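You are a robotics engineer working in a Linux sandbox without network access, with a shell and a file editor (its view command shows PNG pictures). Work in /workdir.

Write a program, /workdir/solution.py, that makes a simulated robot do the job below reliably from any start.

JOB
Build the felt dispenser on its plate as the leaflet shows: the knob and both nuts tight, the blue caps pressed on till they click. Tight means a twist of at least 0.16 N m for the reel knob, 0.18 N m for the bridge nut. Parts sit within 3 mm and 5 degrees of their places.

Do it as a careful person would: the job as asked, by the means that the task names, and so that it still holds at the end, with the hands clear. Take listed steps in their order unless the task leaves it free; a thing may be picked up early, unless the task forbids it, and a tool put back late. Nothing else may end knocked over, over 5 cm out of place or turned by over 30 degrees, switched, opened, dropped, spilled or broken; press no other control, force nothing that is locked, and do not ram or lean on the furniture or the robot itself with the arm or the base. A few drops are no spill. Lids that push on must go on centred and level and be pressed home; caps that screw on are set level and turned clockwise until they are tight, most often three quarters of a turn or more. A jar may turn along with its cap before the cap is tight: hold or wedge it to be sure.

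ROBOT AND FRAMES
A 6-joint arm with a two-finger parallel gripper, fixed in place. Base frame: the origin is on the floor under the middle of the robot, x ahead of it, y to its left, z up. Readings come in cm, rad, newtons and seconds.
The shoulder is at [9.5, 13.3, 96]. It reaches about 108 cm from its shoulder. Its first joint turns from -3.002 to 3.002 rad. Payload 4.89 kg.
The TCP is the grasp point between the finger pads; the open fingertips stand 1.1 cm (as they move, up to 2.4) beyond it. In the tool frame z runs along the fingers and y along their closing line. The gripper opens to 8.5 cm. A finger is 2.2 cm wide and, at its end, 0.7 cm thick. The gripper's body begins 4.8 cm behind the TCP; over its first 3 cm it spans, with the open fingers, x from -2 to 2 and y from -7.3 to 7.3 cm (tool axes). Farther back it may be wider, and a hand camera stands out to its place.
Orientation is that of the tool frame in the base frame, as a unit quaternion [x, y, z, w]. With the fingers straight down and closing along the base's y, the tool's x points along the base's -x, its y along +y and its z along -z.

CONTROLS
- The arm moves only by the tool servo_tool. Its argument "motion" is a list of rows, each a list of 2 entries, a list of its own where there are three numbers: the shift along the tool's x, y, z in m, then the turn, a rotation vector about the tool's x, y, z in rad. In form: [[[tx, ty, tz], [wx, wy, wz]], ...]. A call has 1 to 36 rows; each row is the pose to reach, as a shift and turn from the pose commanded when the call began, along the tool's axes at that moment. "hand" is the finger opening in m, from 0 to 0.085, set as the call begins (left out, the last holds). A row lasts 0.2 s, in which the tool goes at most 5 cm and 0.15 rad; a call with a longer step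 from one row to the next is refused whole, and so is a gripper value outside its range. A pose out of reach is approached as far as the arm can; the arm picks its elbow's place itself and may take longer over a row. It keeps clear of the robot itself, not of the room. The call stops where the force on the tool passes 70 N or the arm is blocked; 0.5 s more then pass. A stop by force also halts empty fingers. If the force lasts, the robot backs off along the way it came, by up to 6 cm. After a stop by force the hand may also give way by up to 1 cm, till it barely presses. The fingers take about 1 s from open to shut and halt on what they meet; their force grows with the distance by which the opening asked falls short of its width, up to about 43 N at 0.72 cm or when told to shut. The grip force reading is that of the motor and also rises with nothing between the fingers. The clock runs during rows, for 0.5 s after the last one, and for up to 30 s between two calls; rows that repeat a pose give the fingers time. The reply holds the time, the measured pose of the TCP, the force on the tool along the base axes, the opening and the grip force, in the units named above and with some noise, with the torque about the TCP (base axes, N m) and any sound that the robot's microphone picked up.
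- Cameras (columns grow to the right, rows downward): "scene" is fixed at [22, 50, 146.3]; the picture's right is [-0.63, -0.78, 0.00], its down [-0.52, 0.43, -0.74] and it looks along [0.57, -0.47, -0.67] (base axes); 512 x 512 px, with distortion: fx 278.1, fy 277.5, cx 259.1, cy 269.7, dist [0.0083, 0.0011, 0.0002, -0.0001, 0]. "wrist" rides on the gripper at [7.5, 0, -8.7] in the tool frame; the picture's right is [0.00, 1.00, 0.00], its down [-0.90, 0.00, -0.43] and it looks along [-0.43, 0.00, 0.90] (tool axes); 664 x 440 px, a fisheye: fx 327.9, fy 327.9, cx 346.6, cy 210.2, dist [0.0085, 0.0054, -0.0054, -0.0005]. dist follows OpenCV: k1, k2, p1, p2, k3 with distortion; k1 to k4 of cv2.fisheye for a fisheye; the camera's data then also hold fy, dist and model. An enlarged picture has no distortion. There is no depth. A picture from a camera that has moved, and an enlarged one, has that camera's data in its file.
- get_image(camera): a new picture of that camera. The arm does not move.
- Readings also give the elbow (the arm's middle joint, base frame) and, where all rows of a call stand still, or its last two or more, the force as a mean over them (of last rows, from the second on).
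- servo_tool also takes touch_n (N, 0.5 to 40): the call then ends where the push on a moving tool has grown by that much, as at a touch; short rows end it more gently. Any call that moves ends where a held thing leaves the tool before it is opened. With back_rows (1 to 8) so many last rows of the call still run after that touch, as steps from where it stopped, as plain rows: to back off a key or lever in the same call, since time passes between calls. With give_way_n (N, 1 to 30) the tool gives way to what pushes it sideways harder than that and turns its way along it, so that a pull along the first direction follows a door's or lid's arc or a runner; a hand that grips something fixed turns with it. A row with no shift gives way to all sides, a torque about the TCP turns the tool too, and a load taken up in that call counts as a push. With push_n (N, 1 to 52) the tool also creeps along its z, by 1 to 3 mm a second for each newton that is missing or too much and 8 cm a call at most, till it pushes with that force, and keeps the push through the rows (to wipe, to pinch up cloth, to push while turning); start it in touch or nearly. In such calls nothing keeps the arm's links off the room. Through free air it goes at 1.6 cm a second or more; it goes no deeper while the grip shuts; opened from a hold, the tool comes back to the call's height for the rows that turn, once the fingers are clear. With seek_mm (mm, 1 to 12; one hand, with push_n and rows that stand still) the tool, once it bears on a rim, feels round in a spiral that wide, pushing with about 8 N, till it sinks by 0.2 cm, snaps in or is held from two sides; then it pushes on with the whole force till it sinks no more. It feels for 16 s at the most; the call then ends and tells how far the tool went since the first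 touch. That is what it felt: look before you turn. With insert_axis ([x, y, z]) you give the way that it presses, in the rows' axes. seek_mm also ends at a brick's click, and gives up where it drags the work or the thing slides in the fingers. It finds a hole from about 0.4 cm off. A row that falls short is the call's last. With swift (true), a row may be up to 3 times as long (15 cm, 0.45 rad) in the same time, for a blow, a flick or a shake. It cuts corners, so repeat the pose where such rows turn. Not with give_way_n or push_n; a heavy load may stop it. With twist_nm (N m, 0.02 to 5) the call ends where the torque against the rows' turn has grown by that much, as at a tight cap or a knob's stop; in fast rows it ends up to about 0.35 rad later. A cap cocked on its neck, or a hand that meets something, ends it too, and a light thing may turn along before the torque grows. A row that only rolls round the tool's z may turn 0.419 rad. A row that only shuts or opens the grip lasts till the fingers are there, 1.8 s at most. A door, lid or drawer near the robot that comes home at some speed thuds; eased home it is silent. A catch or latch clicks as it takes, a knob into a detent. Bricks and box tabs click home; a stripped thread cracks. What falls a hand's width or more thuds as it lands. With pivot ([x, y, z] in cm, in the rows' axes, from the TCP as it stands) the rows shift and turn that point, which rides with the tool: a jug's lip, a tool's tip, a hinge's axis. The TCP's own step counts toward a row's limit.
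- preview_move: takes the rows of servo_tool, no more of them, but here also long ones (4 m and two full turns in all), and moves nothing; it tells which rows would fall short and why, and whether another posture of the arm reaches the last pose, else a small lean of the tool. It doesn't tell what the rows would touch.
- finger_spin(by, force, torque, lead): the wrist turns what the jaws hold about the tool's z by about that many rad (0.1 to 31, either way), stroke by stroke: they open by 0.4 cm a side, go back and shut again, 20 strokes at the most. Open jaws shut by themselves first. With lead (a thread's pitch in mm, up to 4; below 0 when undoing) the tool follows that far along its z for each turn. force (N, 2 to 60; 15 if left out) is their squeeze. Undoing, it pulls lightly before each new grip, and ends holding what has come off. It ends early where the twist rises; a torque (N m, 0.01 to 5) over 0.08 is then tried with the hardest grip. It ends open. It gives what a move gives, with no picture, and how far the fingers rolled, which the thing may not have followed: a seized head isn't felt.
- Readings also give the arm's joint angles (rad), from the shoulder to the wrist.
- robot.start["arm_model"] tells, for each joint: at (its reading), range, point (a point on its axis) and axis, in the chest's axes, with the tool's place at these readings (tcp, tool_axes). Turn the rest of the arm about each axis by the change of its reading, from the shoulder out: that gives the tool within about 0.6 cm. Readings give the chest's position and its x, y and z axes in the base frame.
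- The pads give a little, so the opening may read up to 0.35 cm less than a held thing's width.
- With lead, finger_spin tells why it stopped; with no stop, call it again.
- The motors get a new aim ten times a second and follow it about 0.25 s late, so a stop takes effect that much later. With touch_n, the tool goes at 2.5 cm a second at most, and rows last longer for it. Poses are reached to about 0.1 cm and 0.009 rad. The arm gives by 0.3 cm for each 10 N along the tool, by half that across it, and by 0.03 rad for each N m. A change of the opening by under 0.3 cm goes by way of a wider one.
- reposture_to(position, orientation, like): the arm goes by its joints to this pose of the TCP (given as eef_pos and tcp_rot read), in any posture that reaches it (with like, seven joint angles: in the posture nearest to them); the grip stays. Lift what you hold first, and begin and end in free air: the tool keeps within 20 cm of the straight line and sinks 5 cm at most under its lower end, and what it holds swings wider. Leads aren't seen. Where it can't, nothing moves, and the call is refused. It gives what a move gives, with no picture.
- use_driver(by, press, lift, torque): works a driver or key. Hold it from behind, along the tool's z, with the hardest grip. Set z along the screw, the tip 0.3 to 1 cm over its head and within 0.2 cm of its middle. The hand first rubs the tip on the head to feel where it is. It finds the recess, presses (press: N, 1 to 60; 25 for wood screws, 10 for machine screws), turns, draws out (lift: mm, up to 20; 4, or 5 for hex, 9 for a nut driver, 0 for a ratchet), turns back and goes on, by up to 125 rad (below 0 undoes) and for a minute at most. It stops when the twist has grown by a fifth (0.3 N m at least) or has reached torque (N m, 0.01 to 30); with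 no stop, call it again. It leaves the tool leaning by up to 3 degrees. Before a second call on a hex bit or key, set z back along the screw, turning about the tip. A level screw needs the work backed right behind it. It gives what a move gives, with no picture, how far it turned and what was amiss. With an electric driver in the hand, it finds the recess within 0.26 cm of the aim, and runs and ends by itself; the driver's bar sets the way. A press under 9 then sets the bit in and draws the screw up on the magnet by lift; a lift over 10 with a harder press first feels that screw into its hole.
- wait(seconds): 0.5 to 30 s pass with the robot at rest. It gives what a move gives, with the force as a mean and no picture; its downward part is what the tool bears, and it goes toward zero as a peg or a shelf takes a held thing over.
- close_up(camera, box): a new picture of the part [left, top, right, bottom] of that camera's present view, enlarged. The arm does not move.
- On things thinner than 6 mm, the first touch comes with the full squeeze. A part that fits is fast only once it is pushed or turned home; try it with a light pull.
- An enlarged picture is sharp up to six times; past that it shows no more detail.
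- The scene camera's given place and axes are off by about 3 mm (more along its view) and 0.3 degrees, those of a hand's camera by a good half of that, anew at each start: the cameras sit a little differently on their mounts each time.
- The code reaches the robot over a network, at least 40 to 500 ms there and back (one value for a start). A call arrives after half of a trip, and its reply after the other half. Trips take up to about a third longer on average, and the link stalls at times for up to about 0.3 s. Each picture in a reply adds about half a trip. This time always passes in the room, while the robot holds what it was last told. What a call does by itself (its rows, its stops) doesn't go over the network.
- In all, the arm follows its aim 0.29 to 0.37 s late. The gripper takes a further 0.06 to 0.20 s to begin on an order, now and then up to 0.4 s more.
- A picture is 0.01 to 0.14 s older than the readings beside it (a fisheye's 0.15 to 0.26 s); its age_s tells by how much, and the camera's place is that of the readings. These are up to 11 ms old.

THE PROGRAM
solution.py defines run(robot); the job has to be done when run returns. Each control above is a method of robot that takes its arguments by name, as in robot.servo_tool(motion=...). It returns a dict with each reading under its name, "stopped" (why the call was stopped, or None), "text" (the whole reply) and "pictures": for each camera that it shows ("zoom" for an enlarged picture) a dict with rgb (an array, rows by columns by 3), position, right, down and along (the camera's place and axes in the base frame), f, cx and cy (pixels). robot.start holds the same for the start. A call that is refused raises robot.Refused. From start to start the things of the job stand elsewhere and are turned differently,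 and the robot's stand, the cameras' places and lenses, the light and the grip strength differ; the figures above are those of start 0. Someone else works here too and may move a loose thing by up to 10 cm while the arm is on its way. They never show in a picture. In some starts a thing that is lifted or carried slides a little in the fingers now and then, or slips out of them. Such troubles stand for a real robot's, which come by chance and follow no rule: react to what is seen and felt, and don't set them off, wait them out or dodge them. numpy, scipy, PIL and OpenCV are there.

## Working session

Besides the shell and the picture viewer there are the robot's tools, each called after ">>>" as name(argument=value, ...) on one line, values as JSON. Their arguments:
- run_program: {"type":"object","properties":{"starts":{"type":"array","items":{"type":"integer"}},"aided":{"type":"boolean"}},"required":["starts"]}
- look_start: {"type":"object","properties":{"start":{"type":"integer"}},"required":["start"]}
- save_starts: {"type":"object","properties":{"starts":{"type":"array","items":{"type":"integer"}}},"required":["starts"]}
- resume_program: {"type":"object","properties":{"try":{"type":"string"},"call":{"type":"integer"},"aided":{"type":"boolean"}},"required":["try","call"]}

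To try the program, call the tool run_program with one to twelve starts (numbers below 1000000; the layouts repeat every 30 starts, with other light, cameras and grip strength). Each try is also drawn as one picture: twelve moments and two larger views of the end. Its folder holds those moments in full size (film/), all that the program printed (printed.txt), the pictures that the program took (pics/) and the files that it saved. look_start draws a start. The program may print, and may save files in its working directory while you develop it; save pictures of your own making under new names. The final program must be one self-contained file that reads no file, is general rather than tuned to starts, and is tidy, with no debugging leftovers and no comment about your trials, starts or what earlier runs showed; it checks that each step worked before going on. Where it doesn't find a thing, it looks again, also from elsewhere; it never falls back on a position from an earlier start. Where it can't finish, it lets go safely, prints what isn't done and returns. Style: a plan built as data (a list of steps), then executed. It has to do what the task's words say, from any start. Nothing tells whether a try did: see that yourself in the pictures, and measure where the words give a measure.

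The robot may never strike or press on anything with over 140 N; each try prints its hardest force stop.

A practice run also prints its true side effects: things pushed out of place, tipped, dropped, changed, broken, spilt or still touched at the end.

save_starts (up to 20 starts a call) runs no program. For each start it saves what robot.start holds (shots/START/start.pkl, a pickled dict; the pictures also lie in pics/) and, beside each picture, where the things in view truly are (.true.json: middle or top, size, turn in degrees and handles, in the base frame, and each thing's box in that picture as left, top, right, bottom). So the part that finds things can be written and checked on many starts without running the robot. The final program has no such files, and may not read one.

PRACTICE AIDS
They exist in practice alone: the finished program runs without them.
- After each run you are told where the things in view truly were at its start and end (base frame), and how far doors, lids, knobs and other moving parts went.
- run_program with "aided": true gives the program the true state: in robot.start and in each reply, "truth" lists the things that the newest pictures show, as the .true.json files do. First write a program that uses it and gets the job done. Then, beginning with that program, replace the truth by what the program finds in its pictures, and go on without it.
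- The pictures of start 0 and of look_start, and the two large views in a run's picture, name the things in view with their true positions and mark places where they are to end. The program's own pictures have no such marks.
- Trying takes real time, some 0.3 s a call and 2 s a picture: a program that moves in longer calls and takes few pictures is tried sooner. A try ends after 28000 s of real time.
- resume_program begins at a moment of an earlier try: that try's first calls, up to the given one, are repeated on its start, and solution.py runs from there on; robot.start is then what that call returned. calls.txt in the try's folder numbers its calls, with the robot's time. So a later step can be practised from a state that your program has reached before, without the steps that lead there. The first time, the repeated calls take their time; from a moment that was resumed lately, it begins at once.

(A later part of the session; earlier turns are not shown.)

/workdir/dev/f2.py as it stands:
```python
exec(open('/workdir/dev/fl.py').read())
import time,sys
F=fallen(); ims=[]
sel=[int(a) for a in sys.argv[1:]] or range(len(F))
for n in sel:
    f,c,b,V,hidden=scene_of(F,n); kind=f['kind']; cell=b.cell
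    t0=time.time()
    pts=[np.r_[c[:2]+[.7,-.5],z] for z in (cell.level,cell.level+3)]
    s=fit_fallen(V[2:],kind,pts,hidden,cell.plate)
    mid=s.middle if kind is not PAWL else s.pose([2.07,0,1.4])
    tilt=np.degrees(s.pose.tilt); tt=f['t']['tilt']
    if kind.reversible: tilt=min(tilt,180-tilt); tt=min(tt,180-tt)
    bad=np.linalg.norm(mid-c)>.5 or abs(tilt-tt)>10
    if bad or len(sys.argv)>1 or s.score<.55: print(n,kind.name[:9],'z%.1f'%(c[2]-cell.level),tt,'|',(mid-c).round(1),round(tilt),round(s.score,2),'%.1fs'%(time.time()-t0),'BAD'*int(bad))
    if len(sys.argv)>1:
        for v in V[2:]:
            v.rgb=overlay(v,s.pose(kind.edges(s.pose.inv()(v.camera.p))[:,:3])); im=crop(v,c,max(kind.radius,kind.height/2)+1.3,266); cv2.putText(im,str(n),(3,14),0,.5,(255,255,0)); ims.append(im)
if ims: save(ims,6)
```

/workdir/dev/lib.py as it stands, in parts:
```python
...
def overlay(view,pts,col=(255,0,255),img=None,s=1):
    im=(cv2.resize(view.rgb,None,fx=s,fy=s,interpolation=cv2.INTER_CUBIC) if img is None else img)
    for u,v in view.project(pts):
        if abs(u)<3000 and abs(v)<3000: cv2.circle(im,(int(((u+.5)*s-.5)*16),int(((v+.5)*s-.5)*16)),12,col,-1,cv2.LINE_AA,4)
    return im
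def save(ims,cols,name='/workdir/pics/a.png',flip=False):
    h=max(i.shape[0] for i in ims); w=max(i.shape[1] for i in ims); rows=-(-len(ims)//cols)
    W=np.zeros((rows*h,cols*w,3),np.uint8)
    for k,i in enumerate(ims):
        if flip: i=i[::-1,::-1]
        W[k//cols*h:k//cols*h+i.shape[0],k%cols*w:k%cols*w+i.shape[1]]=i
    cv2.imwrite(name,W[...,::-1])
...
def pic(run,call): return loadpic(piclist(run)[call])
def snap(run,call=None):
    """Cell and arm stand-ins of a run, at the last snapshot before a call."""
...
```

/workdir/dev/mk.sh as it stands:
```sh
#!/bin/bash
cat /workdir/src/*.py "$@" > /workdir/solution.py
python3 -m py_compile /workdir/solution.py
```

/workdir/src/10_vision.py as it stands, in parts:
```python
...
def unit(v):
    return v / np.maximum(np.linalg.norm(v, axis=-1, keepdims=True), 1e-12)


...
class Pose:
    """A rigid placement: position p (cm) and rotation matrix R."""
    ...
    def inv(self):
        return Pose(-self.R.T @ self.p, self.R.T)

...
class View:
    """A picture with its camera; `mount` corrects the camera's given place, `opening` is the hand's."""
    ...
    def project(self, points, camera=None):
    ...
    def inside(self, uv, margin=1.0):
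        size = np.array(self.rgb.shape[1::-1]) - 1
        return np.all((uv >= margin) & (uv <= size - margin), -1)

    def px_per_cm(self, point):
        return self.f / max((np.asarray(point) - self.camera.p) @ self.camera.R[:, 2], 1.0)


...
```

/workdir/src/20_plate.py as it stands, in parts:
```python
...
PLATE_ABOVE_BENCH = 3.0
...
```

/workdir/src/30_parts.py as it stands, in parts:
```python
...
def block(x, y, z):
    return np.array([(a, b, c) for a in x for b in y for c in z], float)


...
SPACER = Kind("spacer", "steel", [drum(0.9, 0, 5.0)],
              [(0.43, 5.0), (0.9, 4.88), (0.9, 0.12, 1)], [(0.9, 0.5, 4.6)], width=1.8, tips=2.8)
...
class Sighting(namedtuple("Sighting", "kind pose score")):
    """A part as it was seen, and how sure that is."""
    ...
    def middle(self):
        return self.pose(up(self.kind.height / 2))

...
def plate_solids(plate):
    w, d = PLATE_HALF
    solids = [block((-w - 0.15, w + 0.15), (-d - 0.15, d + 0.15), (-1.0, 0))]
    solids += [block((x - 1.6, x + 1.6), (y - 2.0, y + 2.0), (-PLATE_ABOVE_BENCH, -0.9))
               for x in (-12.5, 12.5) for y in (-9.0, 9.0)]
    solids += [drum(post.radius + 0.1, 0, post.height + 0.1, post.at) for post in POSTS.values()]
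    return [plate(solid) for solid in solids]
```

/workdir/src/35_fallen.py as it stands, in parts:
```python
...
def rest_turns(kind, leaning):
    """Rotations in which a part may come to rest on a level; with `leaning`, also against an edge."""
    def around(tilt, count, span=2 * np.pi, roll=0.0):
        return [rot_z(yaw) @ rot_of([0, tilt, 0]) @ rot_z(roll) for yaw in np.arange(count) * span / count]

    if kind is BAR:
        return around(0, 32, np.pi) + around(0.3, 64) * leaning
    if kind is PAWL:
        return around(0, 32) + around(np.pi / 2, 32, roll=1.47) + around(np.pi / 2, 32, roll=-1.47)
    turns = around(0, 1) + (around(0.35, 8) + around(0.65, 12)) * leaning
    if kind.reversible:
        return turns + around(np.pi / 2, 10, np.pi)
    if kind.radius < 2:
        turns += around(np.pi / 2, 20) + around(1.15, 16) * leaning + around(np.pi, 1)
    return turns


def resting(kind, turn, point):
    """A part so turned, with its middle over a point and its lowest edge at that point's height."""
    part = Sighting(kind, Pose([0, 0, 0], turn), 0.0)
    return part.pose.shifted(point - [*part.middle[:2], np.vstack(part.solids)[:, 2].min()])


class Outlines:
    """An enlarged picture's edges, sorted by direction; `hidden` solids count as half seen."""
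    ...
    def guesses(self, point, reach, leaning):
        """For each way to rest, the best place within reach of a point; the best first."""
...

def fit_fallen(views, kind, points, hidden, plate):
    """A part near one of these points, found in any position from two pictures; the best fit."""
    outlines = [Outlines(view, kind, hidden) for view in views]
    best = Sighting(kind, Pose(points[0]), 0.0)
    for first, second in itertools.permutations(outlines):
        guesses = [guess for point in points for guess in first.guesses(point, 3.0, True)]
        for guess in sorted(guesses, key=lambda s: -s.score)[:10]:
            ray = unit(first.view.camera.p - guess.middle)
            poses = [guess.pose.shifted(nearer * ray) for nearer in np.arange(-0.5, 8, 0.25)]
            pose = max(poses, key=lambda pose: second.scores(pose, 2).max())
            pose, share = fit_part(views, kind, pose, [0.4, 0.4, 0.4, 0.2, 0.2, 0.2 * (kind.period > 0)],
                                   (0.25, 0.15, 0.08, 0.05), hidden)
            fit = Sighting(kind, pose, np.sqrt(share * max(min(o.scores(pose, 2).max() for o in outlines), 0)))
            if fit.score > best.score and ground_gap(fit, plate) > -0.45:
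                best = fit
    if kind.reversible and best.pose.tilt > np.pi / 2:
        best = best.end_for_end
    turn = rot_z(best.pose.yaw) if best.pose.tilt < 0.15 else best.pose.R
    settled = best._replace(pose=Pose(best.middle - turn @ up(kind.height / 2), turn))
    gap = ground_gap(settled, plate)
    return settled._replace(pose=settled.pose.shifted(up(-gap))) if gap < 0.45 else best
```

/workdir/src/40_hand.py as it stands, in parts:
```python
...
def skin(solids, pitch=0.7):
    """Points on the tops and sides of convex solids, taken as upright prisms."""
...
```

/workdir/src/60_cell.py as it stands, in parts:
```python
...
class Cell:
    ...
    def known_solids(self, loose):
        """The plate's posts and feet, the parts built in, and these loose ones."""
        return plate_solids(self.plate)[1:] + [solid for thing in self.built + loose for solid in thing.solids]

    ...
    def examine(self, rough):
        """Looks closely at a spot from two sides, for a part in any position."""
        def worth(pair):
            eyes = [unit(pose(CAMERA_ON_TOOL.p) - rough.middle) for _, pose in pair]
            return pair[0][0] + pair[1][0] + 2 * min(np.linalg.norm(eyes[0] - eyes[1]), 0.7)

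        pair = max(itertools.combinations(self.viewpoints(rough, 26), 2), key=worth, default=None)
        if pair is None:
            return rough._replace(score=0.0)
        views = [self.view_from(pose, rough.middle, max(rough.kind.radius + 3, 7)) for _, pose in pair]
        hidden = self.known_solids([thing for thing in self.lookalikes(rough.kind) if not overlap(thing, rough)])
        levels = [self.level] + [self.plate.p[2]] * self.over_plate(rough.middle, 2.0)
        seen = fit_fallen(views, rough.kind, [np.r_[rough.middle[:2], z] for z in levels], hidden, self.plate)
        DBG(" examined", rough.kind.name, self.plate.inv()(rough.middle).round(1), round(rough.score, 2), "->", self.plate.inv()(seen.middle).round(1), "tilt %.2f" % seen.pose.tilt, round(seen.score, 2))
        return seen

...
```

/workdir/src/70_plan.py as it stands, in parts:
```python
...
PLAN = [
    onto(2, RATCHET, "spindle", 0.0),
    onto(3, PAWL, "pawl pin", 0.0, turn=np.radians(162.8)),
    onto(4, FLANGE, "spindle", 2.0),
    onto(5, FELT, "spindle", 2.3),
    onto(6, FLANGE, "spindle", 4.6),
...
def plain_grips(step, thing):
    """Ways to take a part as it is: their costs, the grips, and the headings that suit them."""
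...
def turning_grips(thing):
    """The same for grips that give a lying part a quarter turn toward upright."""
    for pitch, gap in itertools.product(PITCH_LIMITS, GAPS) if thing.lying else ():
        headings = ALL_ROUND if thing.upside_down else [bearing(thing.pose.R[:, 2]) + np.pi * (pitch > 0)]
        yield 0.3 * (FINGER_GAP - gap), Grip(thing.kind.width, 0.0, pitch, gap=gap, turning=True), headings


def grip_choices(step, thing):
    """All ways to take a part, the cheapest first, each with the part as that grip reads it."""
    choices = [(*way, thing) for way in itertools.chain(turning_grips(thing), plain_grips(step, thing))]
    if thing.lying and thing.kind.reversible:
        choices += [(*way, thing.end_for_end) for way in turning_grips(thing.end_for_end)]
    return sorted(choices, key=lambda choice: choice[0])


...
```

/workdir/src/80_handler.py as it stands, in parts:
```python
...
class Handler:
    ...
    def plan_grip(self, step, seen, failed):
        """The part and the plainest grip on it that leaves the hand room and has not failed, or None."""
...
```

View /workdir/pics/a.png

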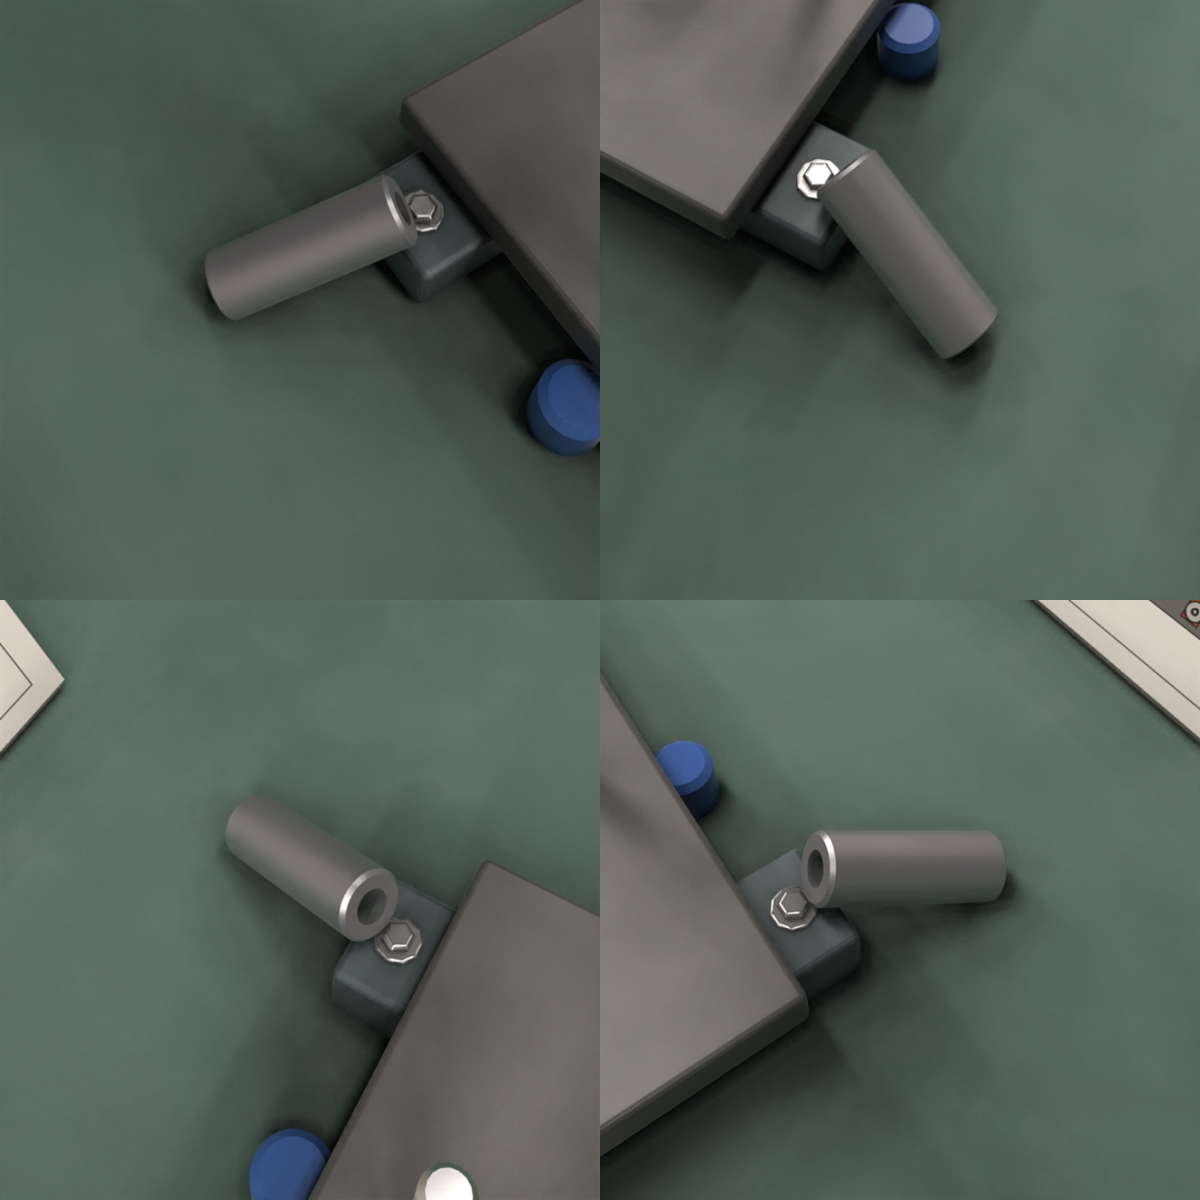

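```bash
cd /workdir && cat > dev/i1.py <<'EOF'
exec(open('/workdir/dev/lib.py').read())
b=snap('021_start58',200); cell=b.cell
V=[View(pic('021_start58',k),b.arm.mount) for k in (173,175,177,179)]
c=cell.plate([12.6,12.3,-1.1])
pts=[np.r_[c[:2],cell.level]]
for vs in (V[:2],V[2:]):
    s=fit_fallen(vs,SPACER,pts,cell.known_solids([]),cell.plate)
    print(cell.plate.inv()(s.middle).round(2),round(s.pose.tilt,2),round(s.score,2))
    print(b.plan_grip(PLAN[9],s,[])[1])
ims=[]
for v in V:
    ims.append(cv2.resize(overlay(v,np.vstack([np.linspace(a,bb,12) for sol in plate_solids(cell.plate)[4:5] for a,bb in itertools.combinations(sol,2) if (abs(cell.plate.R.T@(a-bb))>1e-3).sum()==1])),(600,600)))
save(ims,2,flip=True)
EOF
python3 dev/i1.py
```

```text
[12.61 12.35 -1.12] 1.13 0.78
grip spacer [12.6 12.3] -9 None TILT 1.1
None
[12.25 12.48 -1.83] 1.46 0.35
grip spacer [12.3 12.5] -9 None TILT 1.5
None
```

View /workdir/pics/a.png

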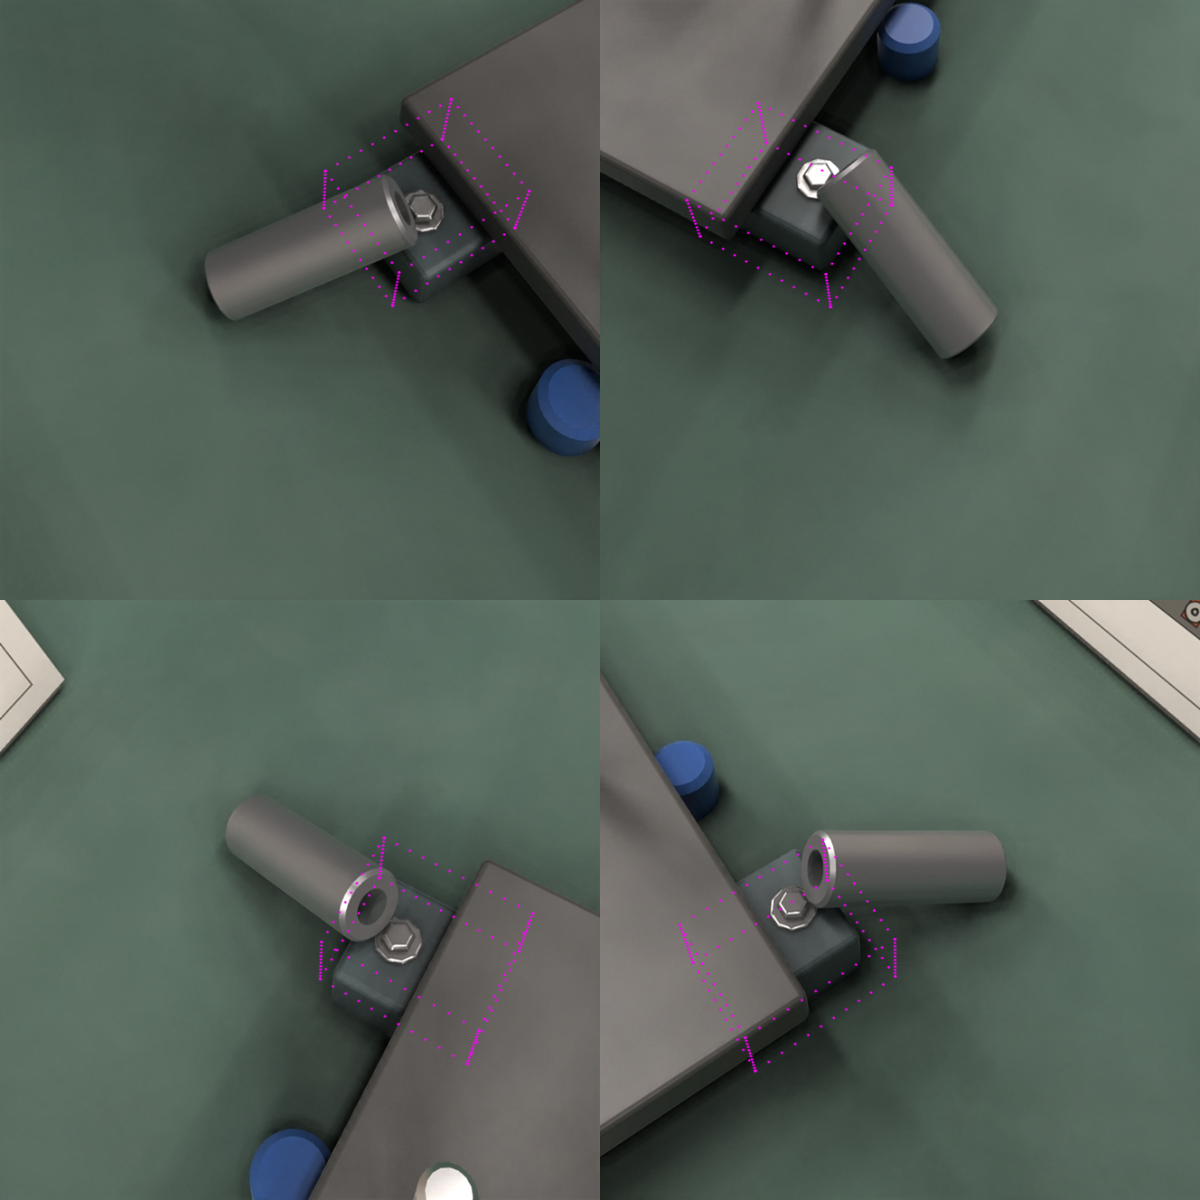

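```bash
cd /workdir && cat > dev/i2.py <<'EOF'
exec(open('/workdir/dev/lib.py').read())
from scipy.optimize import least_squares
b=snap('021_start58',200); cell=b.cell
V=[View(pic('021_start58',k),b.arm.mount) for k in (173,175,177,179)]
def px(i,x,y):
    x-=600*(i%2); y-=600*(i//2); s=V[i].rgb.shape[0]/600
    return np.array([(599-x+.5)*s-.5,(599-y+.5)*s-.5])
def tri(obs):
    r=least_squares(lambda p: np.concatenate([V[i].project(cell.plate(p))-px(i,x,y) for i,x,y in obs]),[12,10,-1]); return r.x.round(2),abs(r.fun).max().round(1)
print('bolt',tri([(0,424,207),(1,820,176),(2,401,939),(3,793,905)]))
print('corner a',tri([(0,428,277),(3,795,850)]))
print('corner b',tri([(1,822,243),(2,333,975),(3,858,930)]))
ims=[]
sol=cell.plate(block((10.65,13.15),(7,10.6),(-3,-1.0)))
for v in V:
    im=overlay(v,np.vstack([np.linspace(a,bb,12) for a,bb in itertools.combinations(sol,2) if (abs(cell.plate.R.T@(a-bb))>1e-3).sum()==1]))
    u,w=v.project(cell.plate([12,9.5,-1])).astype(int); ims.append(cv2.resize(im[max(w-130,0):w+130,max(u-130,0):u+130],(450,450)))
save(ims,2,flip=True)
EOF
python3 dev/i2.py
```

```text
bolt (array([11.95,  9.47, -0.99]), np.float64(2.7))
corner a (array([10.54, 10.36, -1.3 ]), np.float64(0.5))
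corner b (array([12.03, 10.61, -3.96]), np.float64(40.5))
```

View /workdir/pics/a.png

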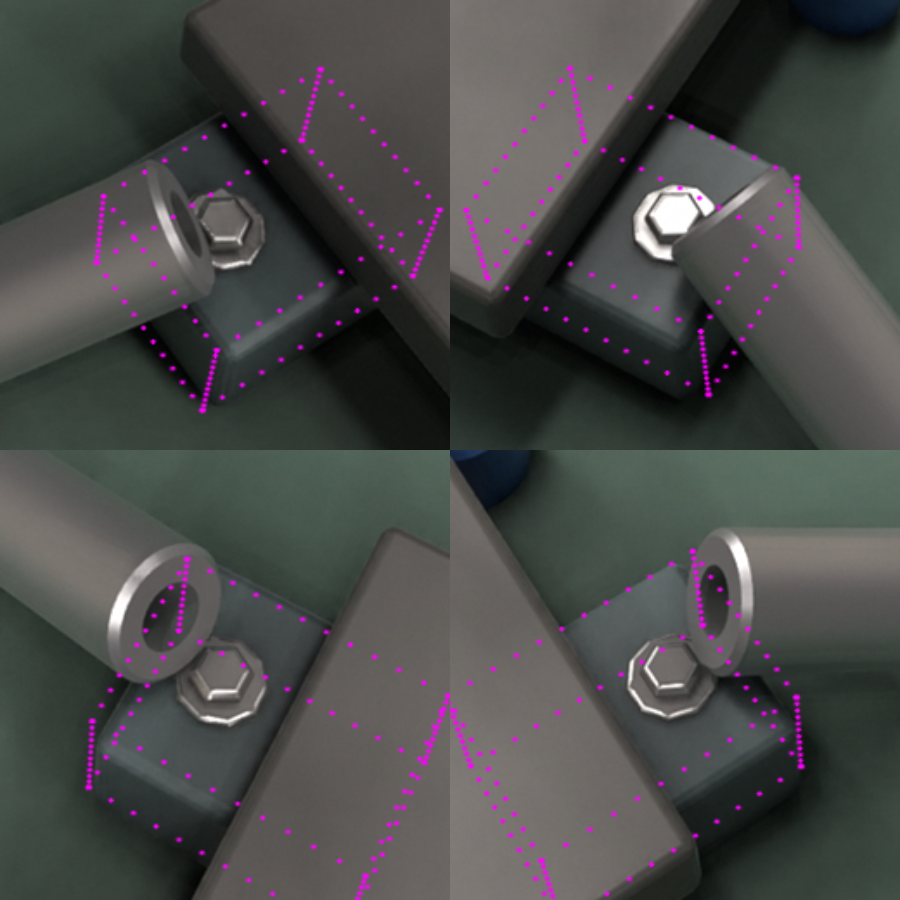

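```bash
cd /workdir && python3 - <<'EOF'
def sub(f,a,b):
    s=open(f).read(); assert s.count(a)==1,(f,a,s.count(a)); open(f,'w').write(s.replace(a,b))
sub('src/30_parts.py','''    solids += [block((x - 1.6, x + 1.6), (y - 2.0, y + 2.0), (-PLATE_ABOVE_BENCH, -0.9))
               for x in (-12.5, 12.5) for y in (-9.0, 9.0)]
''','''    solids += [block((10.45 * x, 13.35 * x), (7.5 * y, 10.5 * y), (-PLATE_ABOVE_BENCH, -1.0))
               for x in (-1, 1) for y in (-1, 1)]
''')
EOF
cat > dev/i3.py <<'EOF'
exec(open('/workdir/dev/lib.py').read())
ims=[]
for run in ('021_start58','021_start40'):
  b=snap(run,40); cell=b.cell
  V=[View(pic(run,k),b.arm.mount) for k in range(18,32,2)]
  for sol in plate_solids(cell.plate)[1:5]:
    m=sol.mean(0); out=cell.plate.R[:,1]*np.sign(cell.plate.inv()(m)[1])
    v=max((v for v in V if v.inside(v.project(m),40)),key=lambda v:unit(v.camera.p-m)@out,default=None)
    if v is None: continue
    im=overlay(v,np.vstack([np.linspace(a,bb,8) for a,bb in itertools.combinations(sol,2) if (abs(cell.plate.R.T@(a-bb))>1e-3).sum()==1]))
    h=3.5*v.px_per_cm(m); u,w=v.project(m); s=150/h
    ims.append(cv2.warpAffine(im,np.array([[s,0,150-u*s],[0,s,150-w*s]]),(300,300)))
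save(ims,4,flip=True)
EOF
python3 dev/i3.py
```

```text
(no output)
```

View /workdir/pics/a.png

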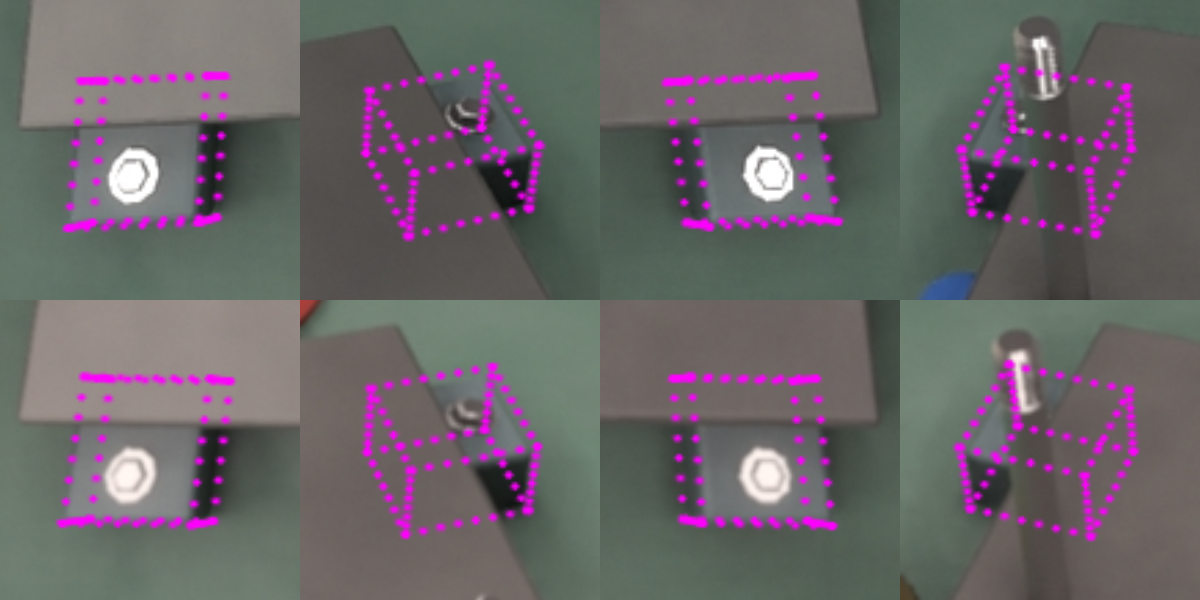

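```bash
cd /workdir && python3 - <<'EOF'
def sub(f,a,b):
    s=open(f).read(); assert s.count(a)==1,(f,a,s.count(a)); open(f,'w').write(s.replace(a,b))
sub('src/30_parts.py','(7.5 * y, 10.5 * y)','(d * y, 10.5 * y)')
sub('src/35_fallen.py','''    turns = around(0, 1) + (around(0.35, 8) + around(0.65, 12)) * leaning
    if kind.reversible:
        return turns + around(np.pi / 2, 10, np.pi)
    if kind.radius < 2:
        turns += around(np.pi / 2, 20) + around(1.15, 16) * leaning + around(np.pi, 1)
    return turns
''','''    turns = around(0, 1) + (around(0.35, 8) + around(0.65, 12)) * leaning
    if kind.radius < 2 or kind.reversible:
        turns += around(np.pi / 2, 10, np.pi) + (around(0.95, 16) + around(1.25, 20)) * leaning
    if kind.radius < 2 and not kind.reversible:
        turns += around(-np.pi / 2, 10, np.pi) + around(np.pi, 1)
    return turns
''')
sub('src/35_fallen.py','''def fit_fallen(views, kind, points, hidden, plate):
    """A part near one of these points, found in any position from two pictures; the best fit."""
    outlines = [Outlines(view, kind, hidden) for view in views]
    best = Sighting(kind, Pose(points[0]), 0.0)
''','''def fit_fallen(views, rough, levels, hidden, plate):
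    """A part near a rough sighting, found in any position from two pictures; the best fit."""
    kind, best = rough.kind, rough._replace(score=0.0)
    outlines = [Outlines(view, kind, hidden) for view in views]
''')
sub('src/35_fallen.py','''        guesses = [guess for point in points for guess in first.guesses(point, 3.0, True)]
        for guess in sorted(guesses, key=lambda s: -s.score)[:10]:
''','''        guesses = [guess for z in levels for guess in first.guesses(np.r_[rough.middle[:2], z], 3.0, True)]
        for guess in [rough] + sorted(guesses, key=lambda s: -s.score)[:10]:
''')
sub('src/60_cell.py','''fit_fallen(views, rough.kind, [np.r_[rough.middle[:2], z] for z in levels], hidden, self.plate)''','''fit_fallen(views, rough, levels, hidden, self.plate)''')
sub('src/70_plan.py','''    choices = [(*way, thing) for way in itertools.chain(turning_grips(thing), plain_grips(step, thing))]
    if thing.lying and thing.kind.reversible:
        choices += [(*way, thing.end_for_end) for way in turning_grips(thing.end_for_end)]
''','''    readings = [thing, thing.end_for_end] if thing.lying and thing.kind.reversible else [thing]
    choices = [(*way, reading) for reading in readings
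               for way in itertools.chain(turning_grips(reading), plain_grips(step, reading))]
''')
sub('dev/f2.py',"s=fit_fallen(V[2:],kind,pts,hidden,cell.plate)","s=fit_fallen(V[2:],Sighting(kind,resting(kind,np.eye(3),pts[0]),0),(cell.level,cell.level+3),hidden,cell.plate)")
sub('dev/i1.py',"fit_fallen(vs,SPACER,pts,","fit_fallen(vs,Sighting(SPACER,Pose(pts[0]),0),[cell.level],")
sub('dev/i1.py',"b=snap('021_start58',200); cell=b.cell","b=snap('021_start58',200); cell=b.cell; cell.fixed=np.vstack([skin(plate_solids(cell.plate)),cell.leaflet])")
EOF
python3 dev/i1.py; python3 dev/f2.py
```

```text
[12.61 12.34 -1.11] 1.13 0.81
grip spacer [12.6 12.3] 0.14 [ 1.8  -0.33  0.    0.    0.    1.2   0.  ] TILT 1.1
Grip(width=1.8, heading=np.float64(-0.32560124596222295), pitch=0, along=0, rise=0, gap=1.2, turning=False)
[12.62 12.38 -1.14] 1.14 0.78
grip spacer [12.6 12.4] 0.14 [ 1.8  -0.33  0.    0.    0.    1.2   0.  ] TILT 1.1
Grip(width=1.8, heading=np.float64(-0.3260252536946033), pitch=0, along=0, rise=0, gap=1.2, turning=False)
9 bridge ba z4.3 90 | [ 0.1  0.7 -0.4] 11 0.22 2.2s BAD
12 axle cap z9.0 0 | [ 0.  -0.  -0.1] 1 0.4 2.0s 
14 ratchet w z1.1 180 | [-0.  -0.1  0.4] 13 0.57 1.6s BAD
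19 bridge nu z1.4 90 | [-0.7  2.1 -0.1] 96 0.53 2.3s BAD
22 ratchet w z1.1 180 | [ 0.1  0.  -0.1] 0 0.84 1.7s BAD
24 felt reel z2.7 35 | [ 0.1 -0.  -0.1] 35 0.41 1.8s 
26 reel knob z1.9 95 | [-0.1 -0.8 -0.2] 18 0.36 1.6s BAD
36 felt reel z2.6 34 | [-0.2 -0.  -0.9] 5 0.46 1.9s BAD
40 spacer z8.6 1 | [ 0.7 -0.8 -0.5] 24 0.39 1.6s BAD
43 bridge nu z13.4 9 | [ 0.8  1.6 -4.8] 48 0.28 1.8s BAD
45 guide rol z4.6 90 | [ 0.2  0.3 -0. ] 89 0.32 1.7s 
47 axle cap z9.2 36 | [ 1.2 -1.6 -1.9] 93 0.09 1.7s BAD
48 reel flan z11.8 36 | [  0.7  -0.5 -10.1] 0 0.0 0.7s BAD
49 felt reel z5.9 90 | [-0. -0.  0.] 88 0.42 1.6s 
51 reel knob z12.4 0 | [-2.2 -3.  -2.5] 28 0.08 0.9s BAD
54 spacer z5.5 0 | [-0. -0. -0.] 0 0.36 1.6s 
56 bridge nu z1.3 90 | [-2.7 -2.  -0.3] 0 0.75 1.7s BAD
```

```bash
cd /workdir && dev/mk.sh dev/dbg.py dev/e3.py
```

```text
(no output)
```

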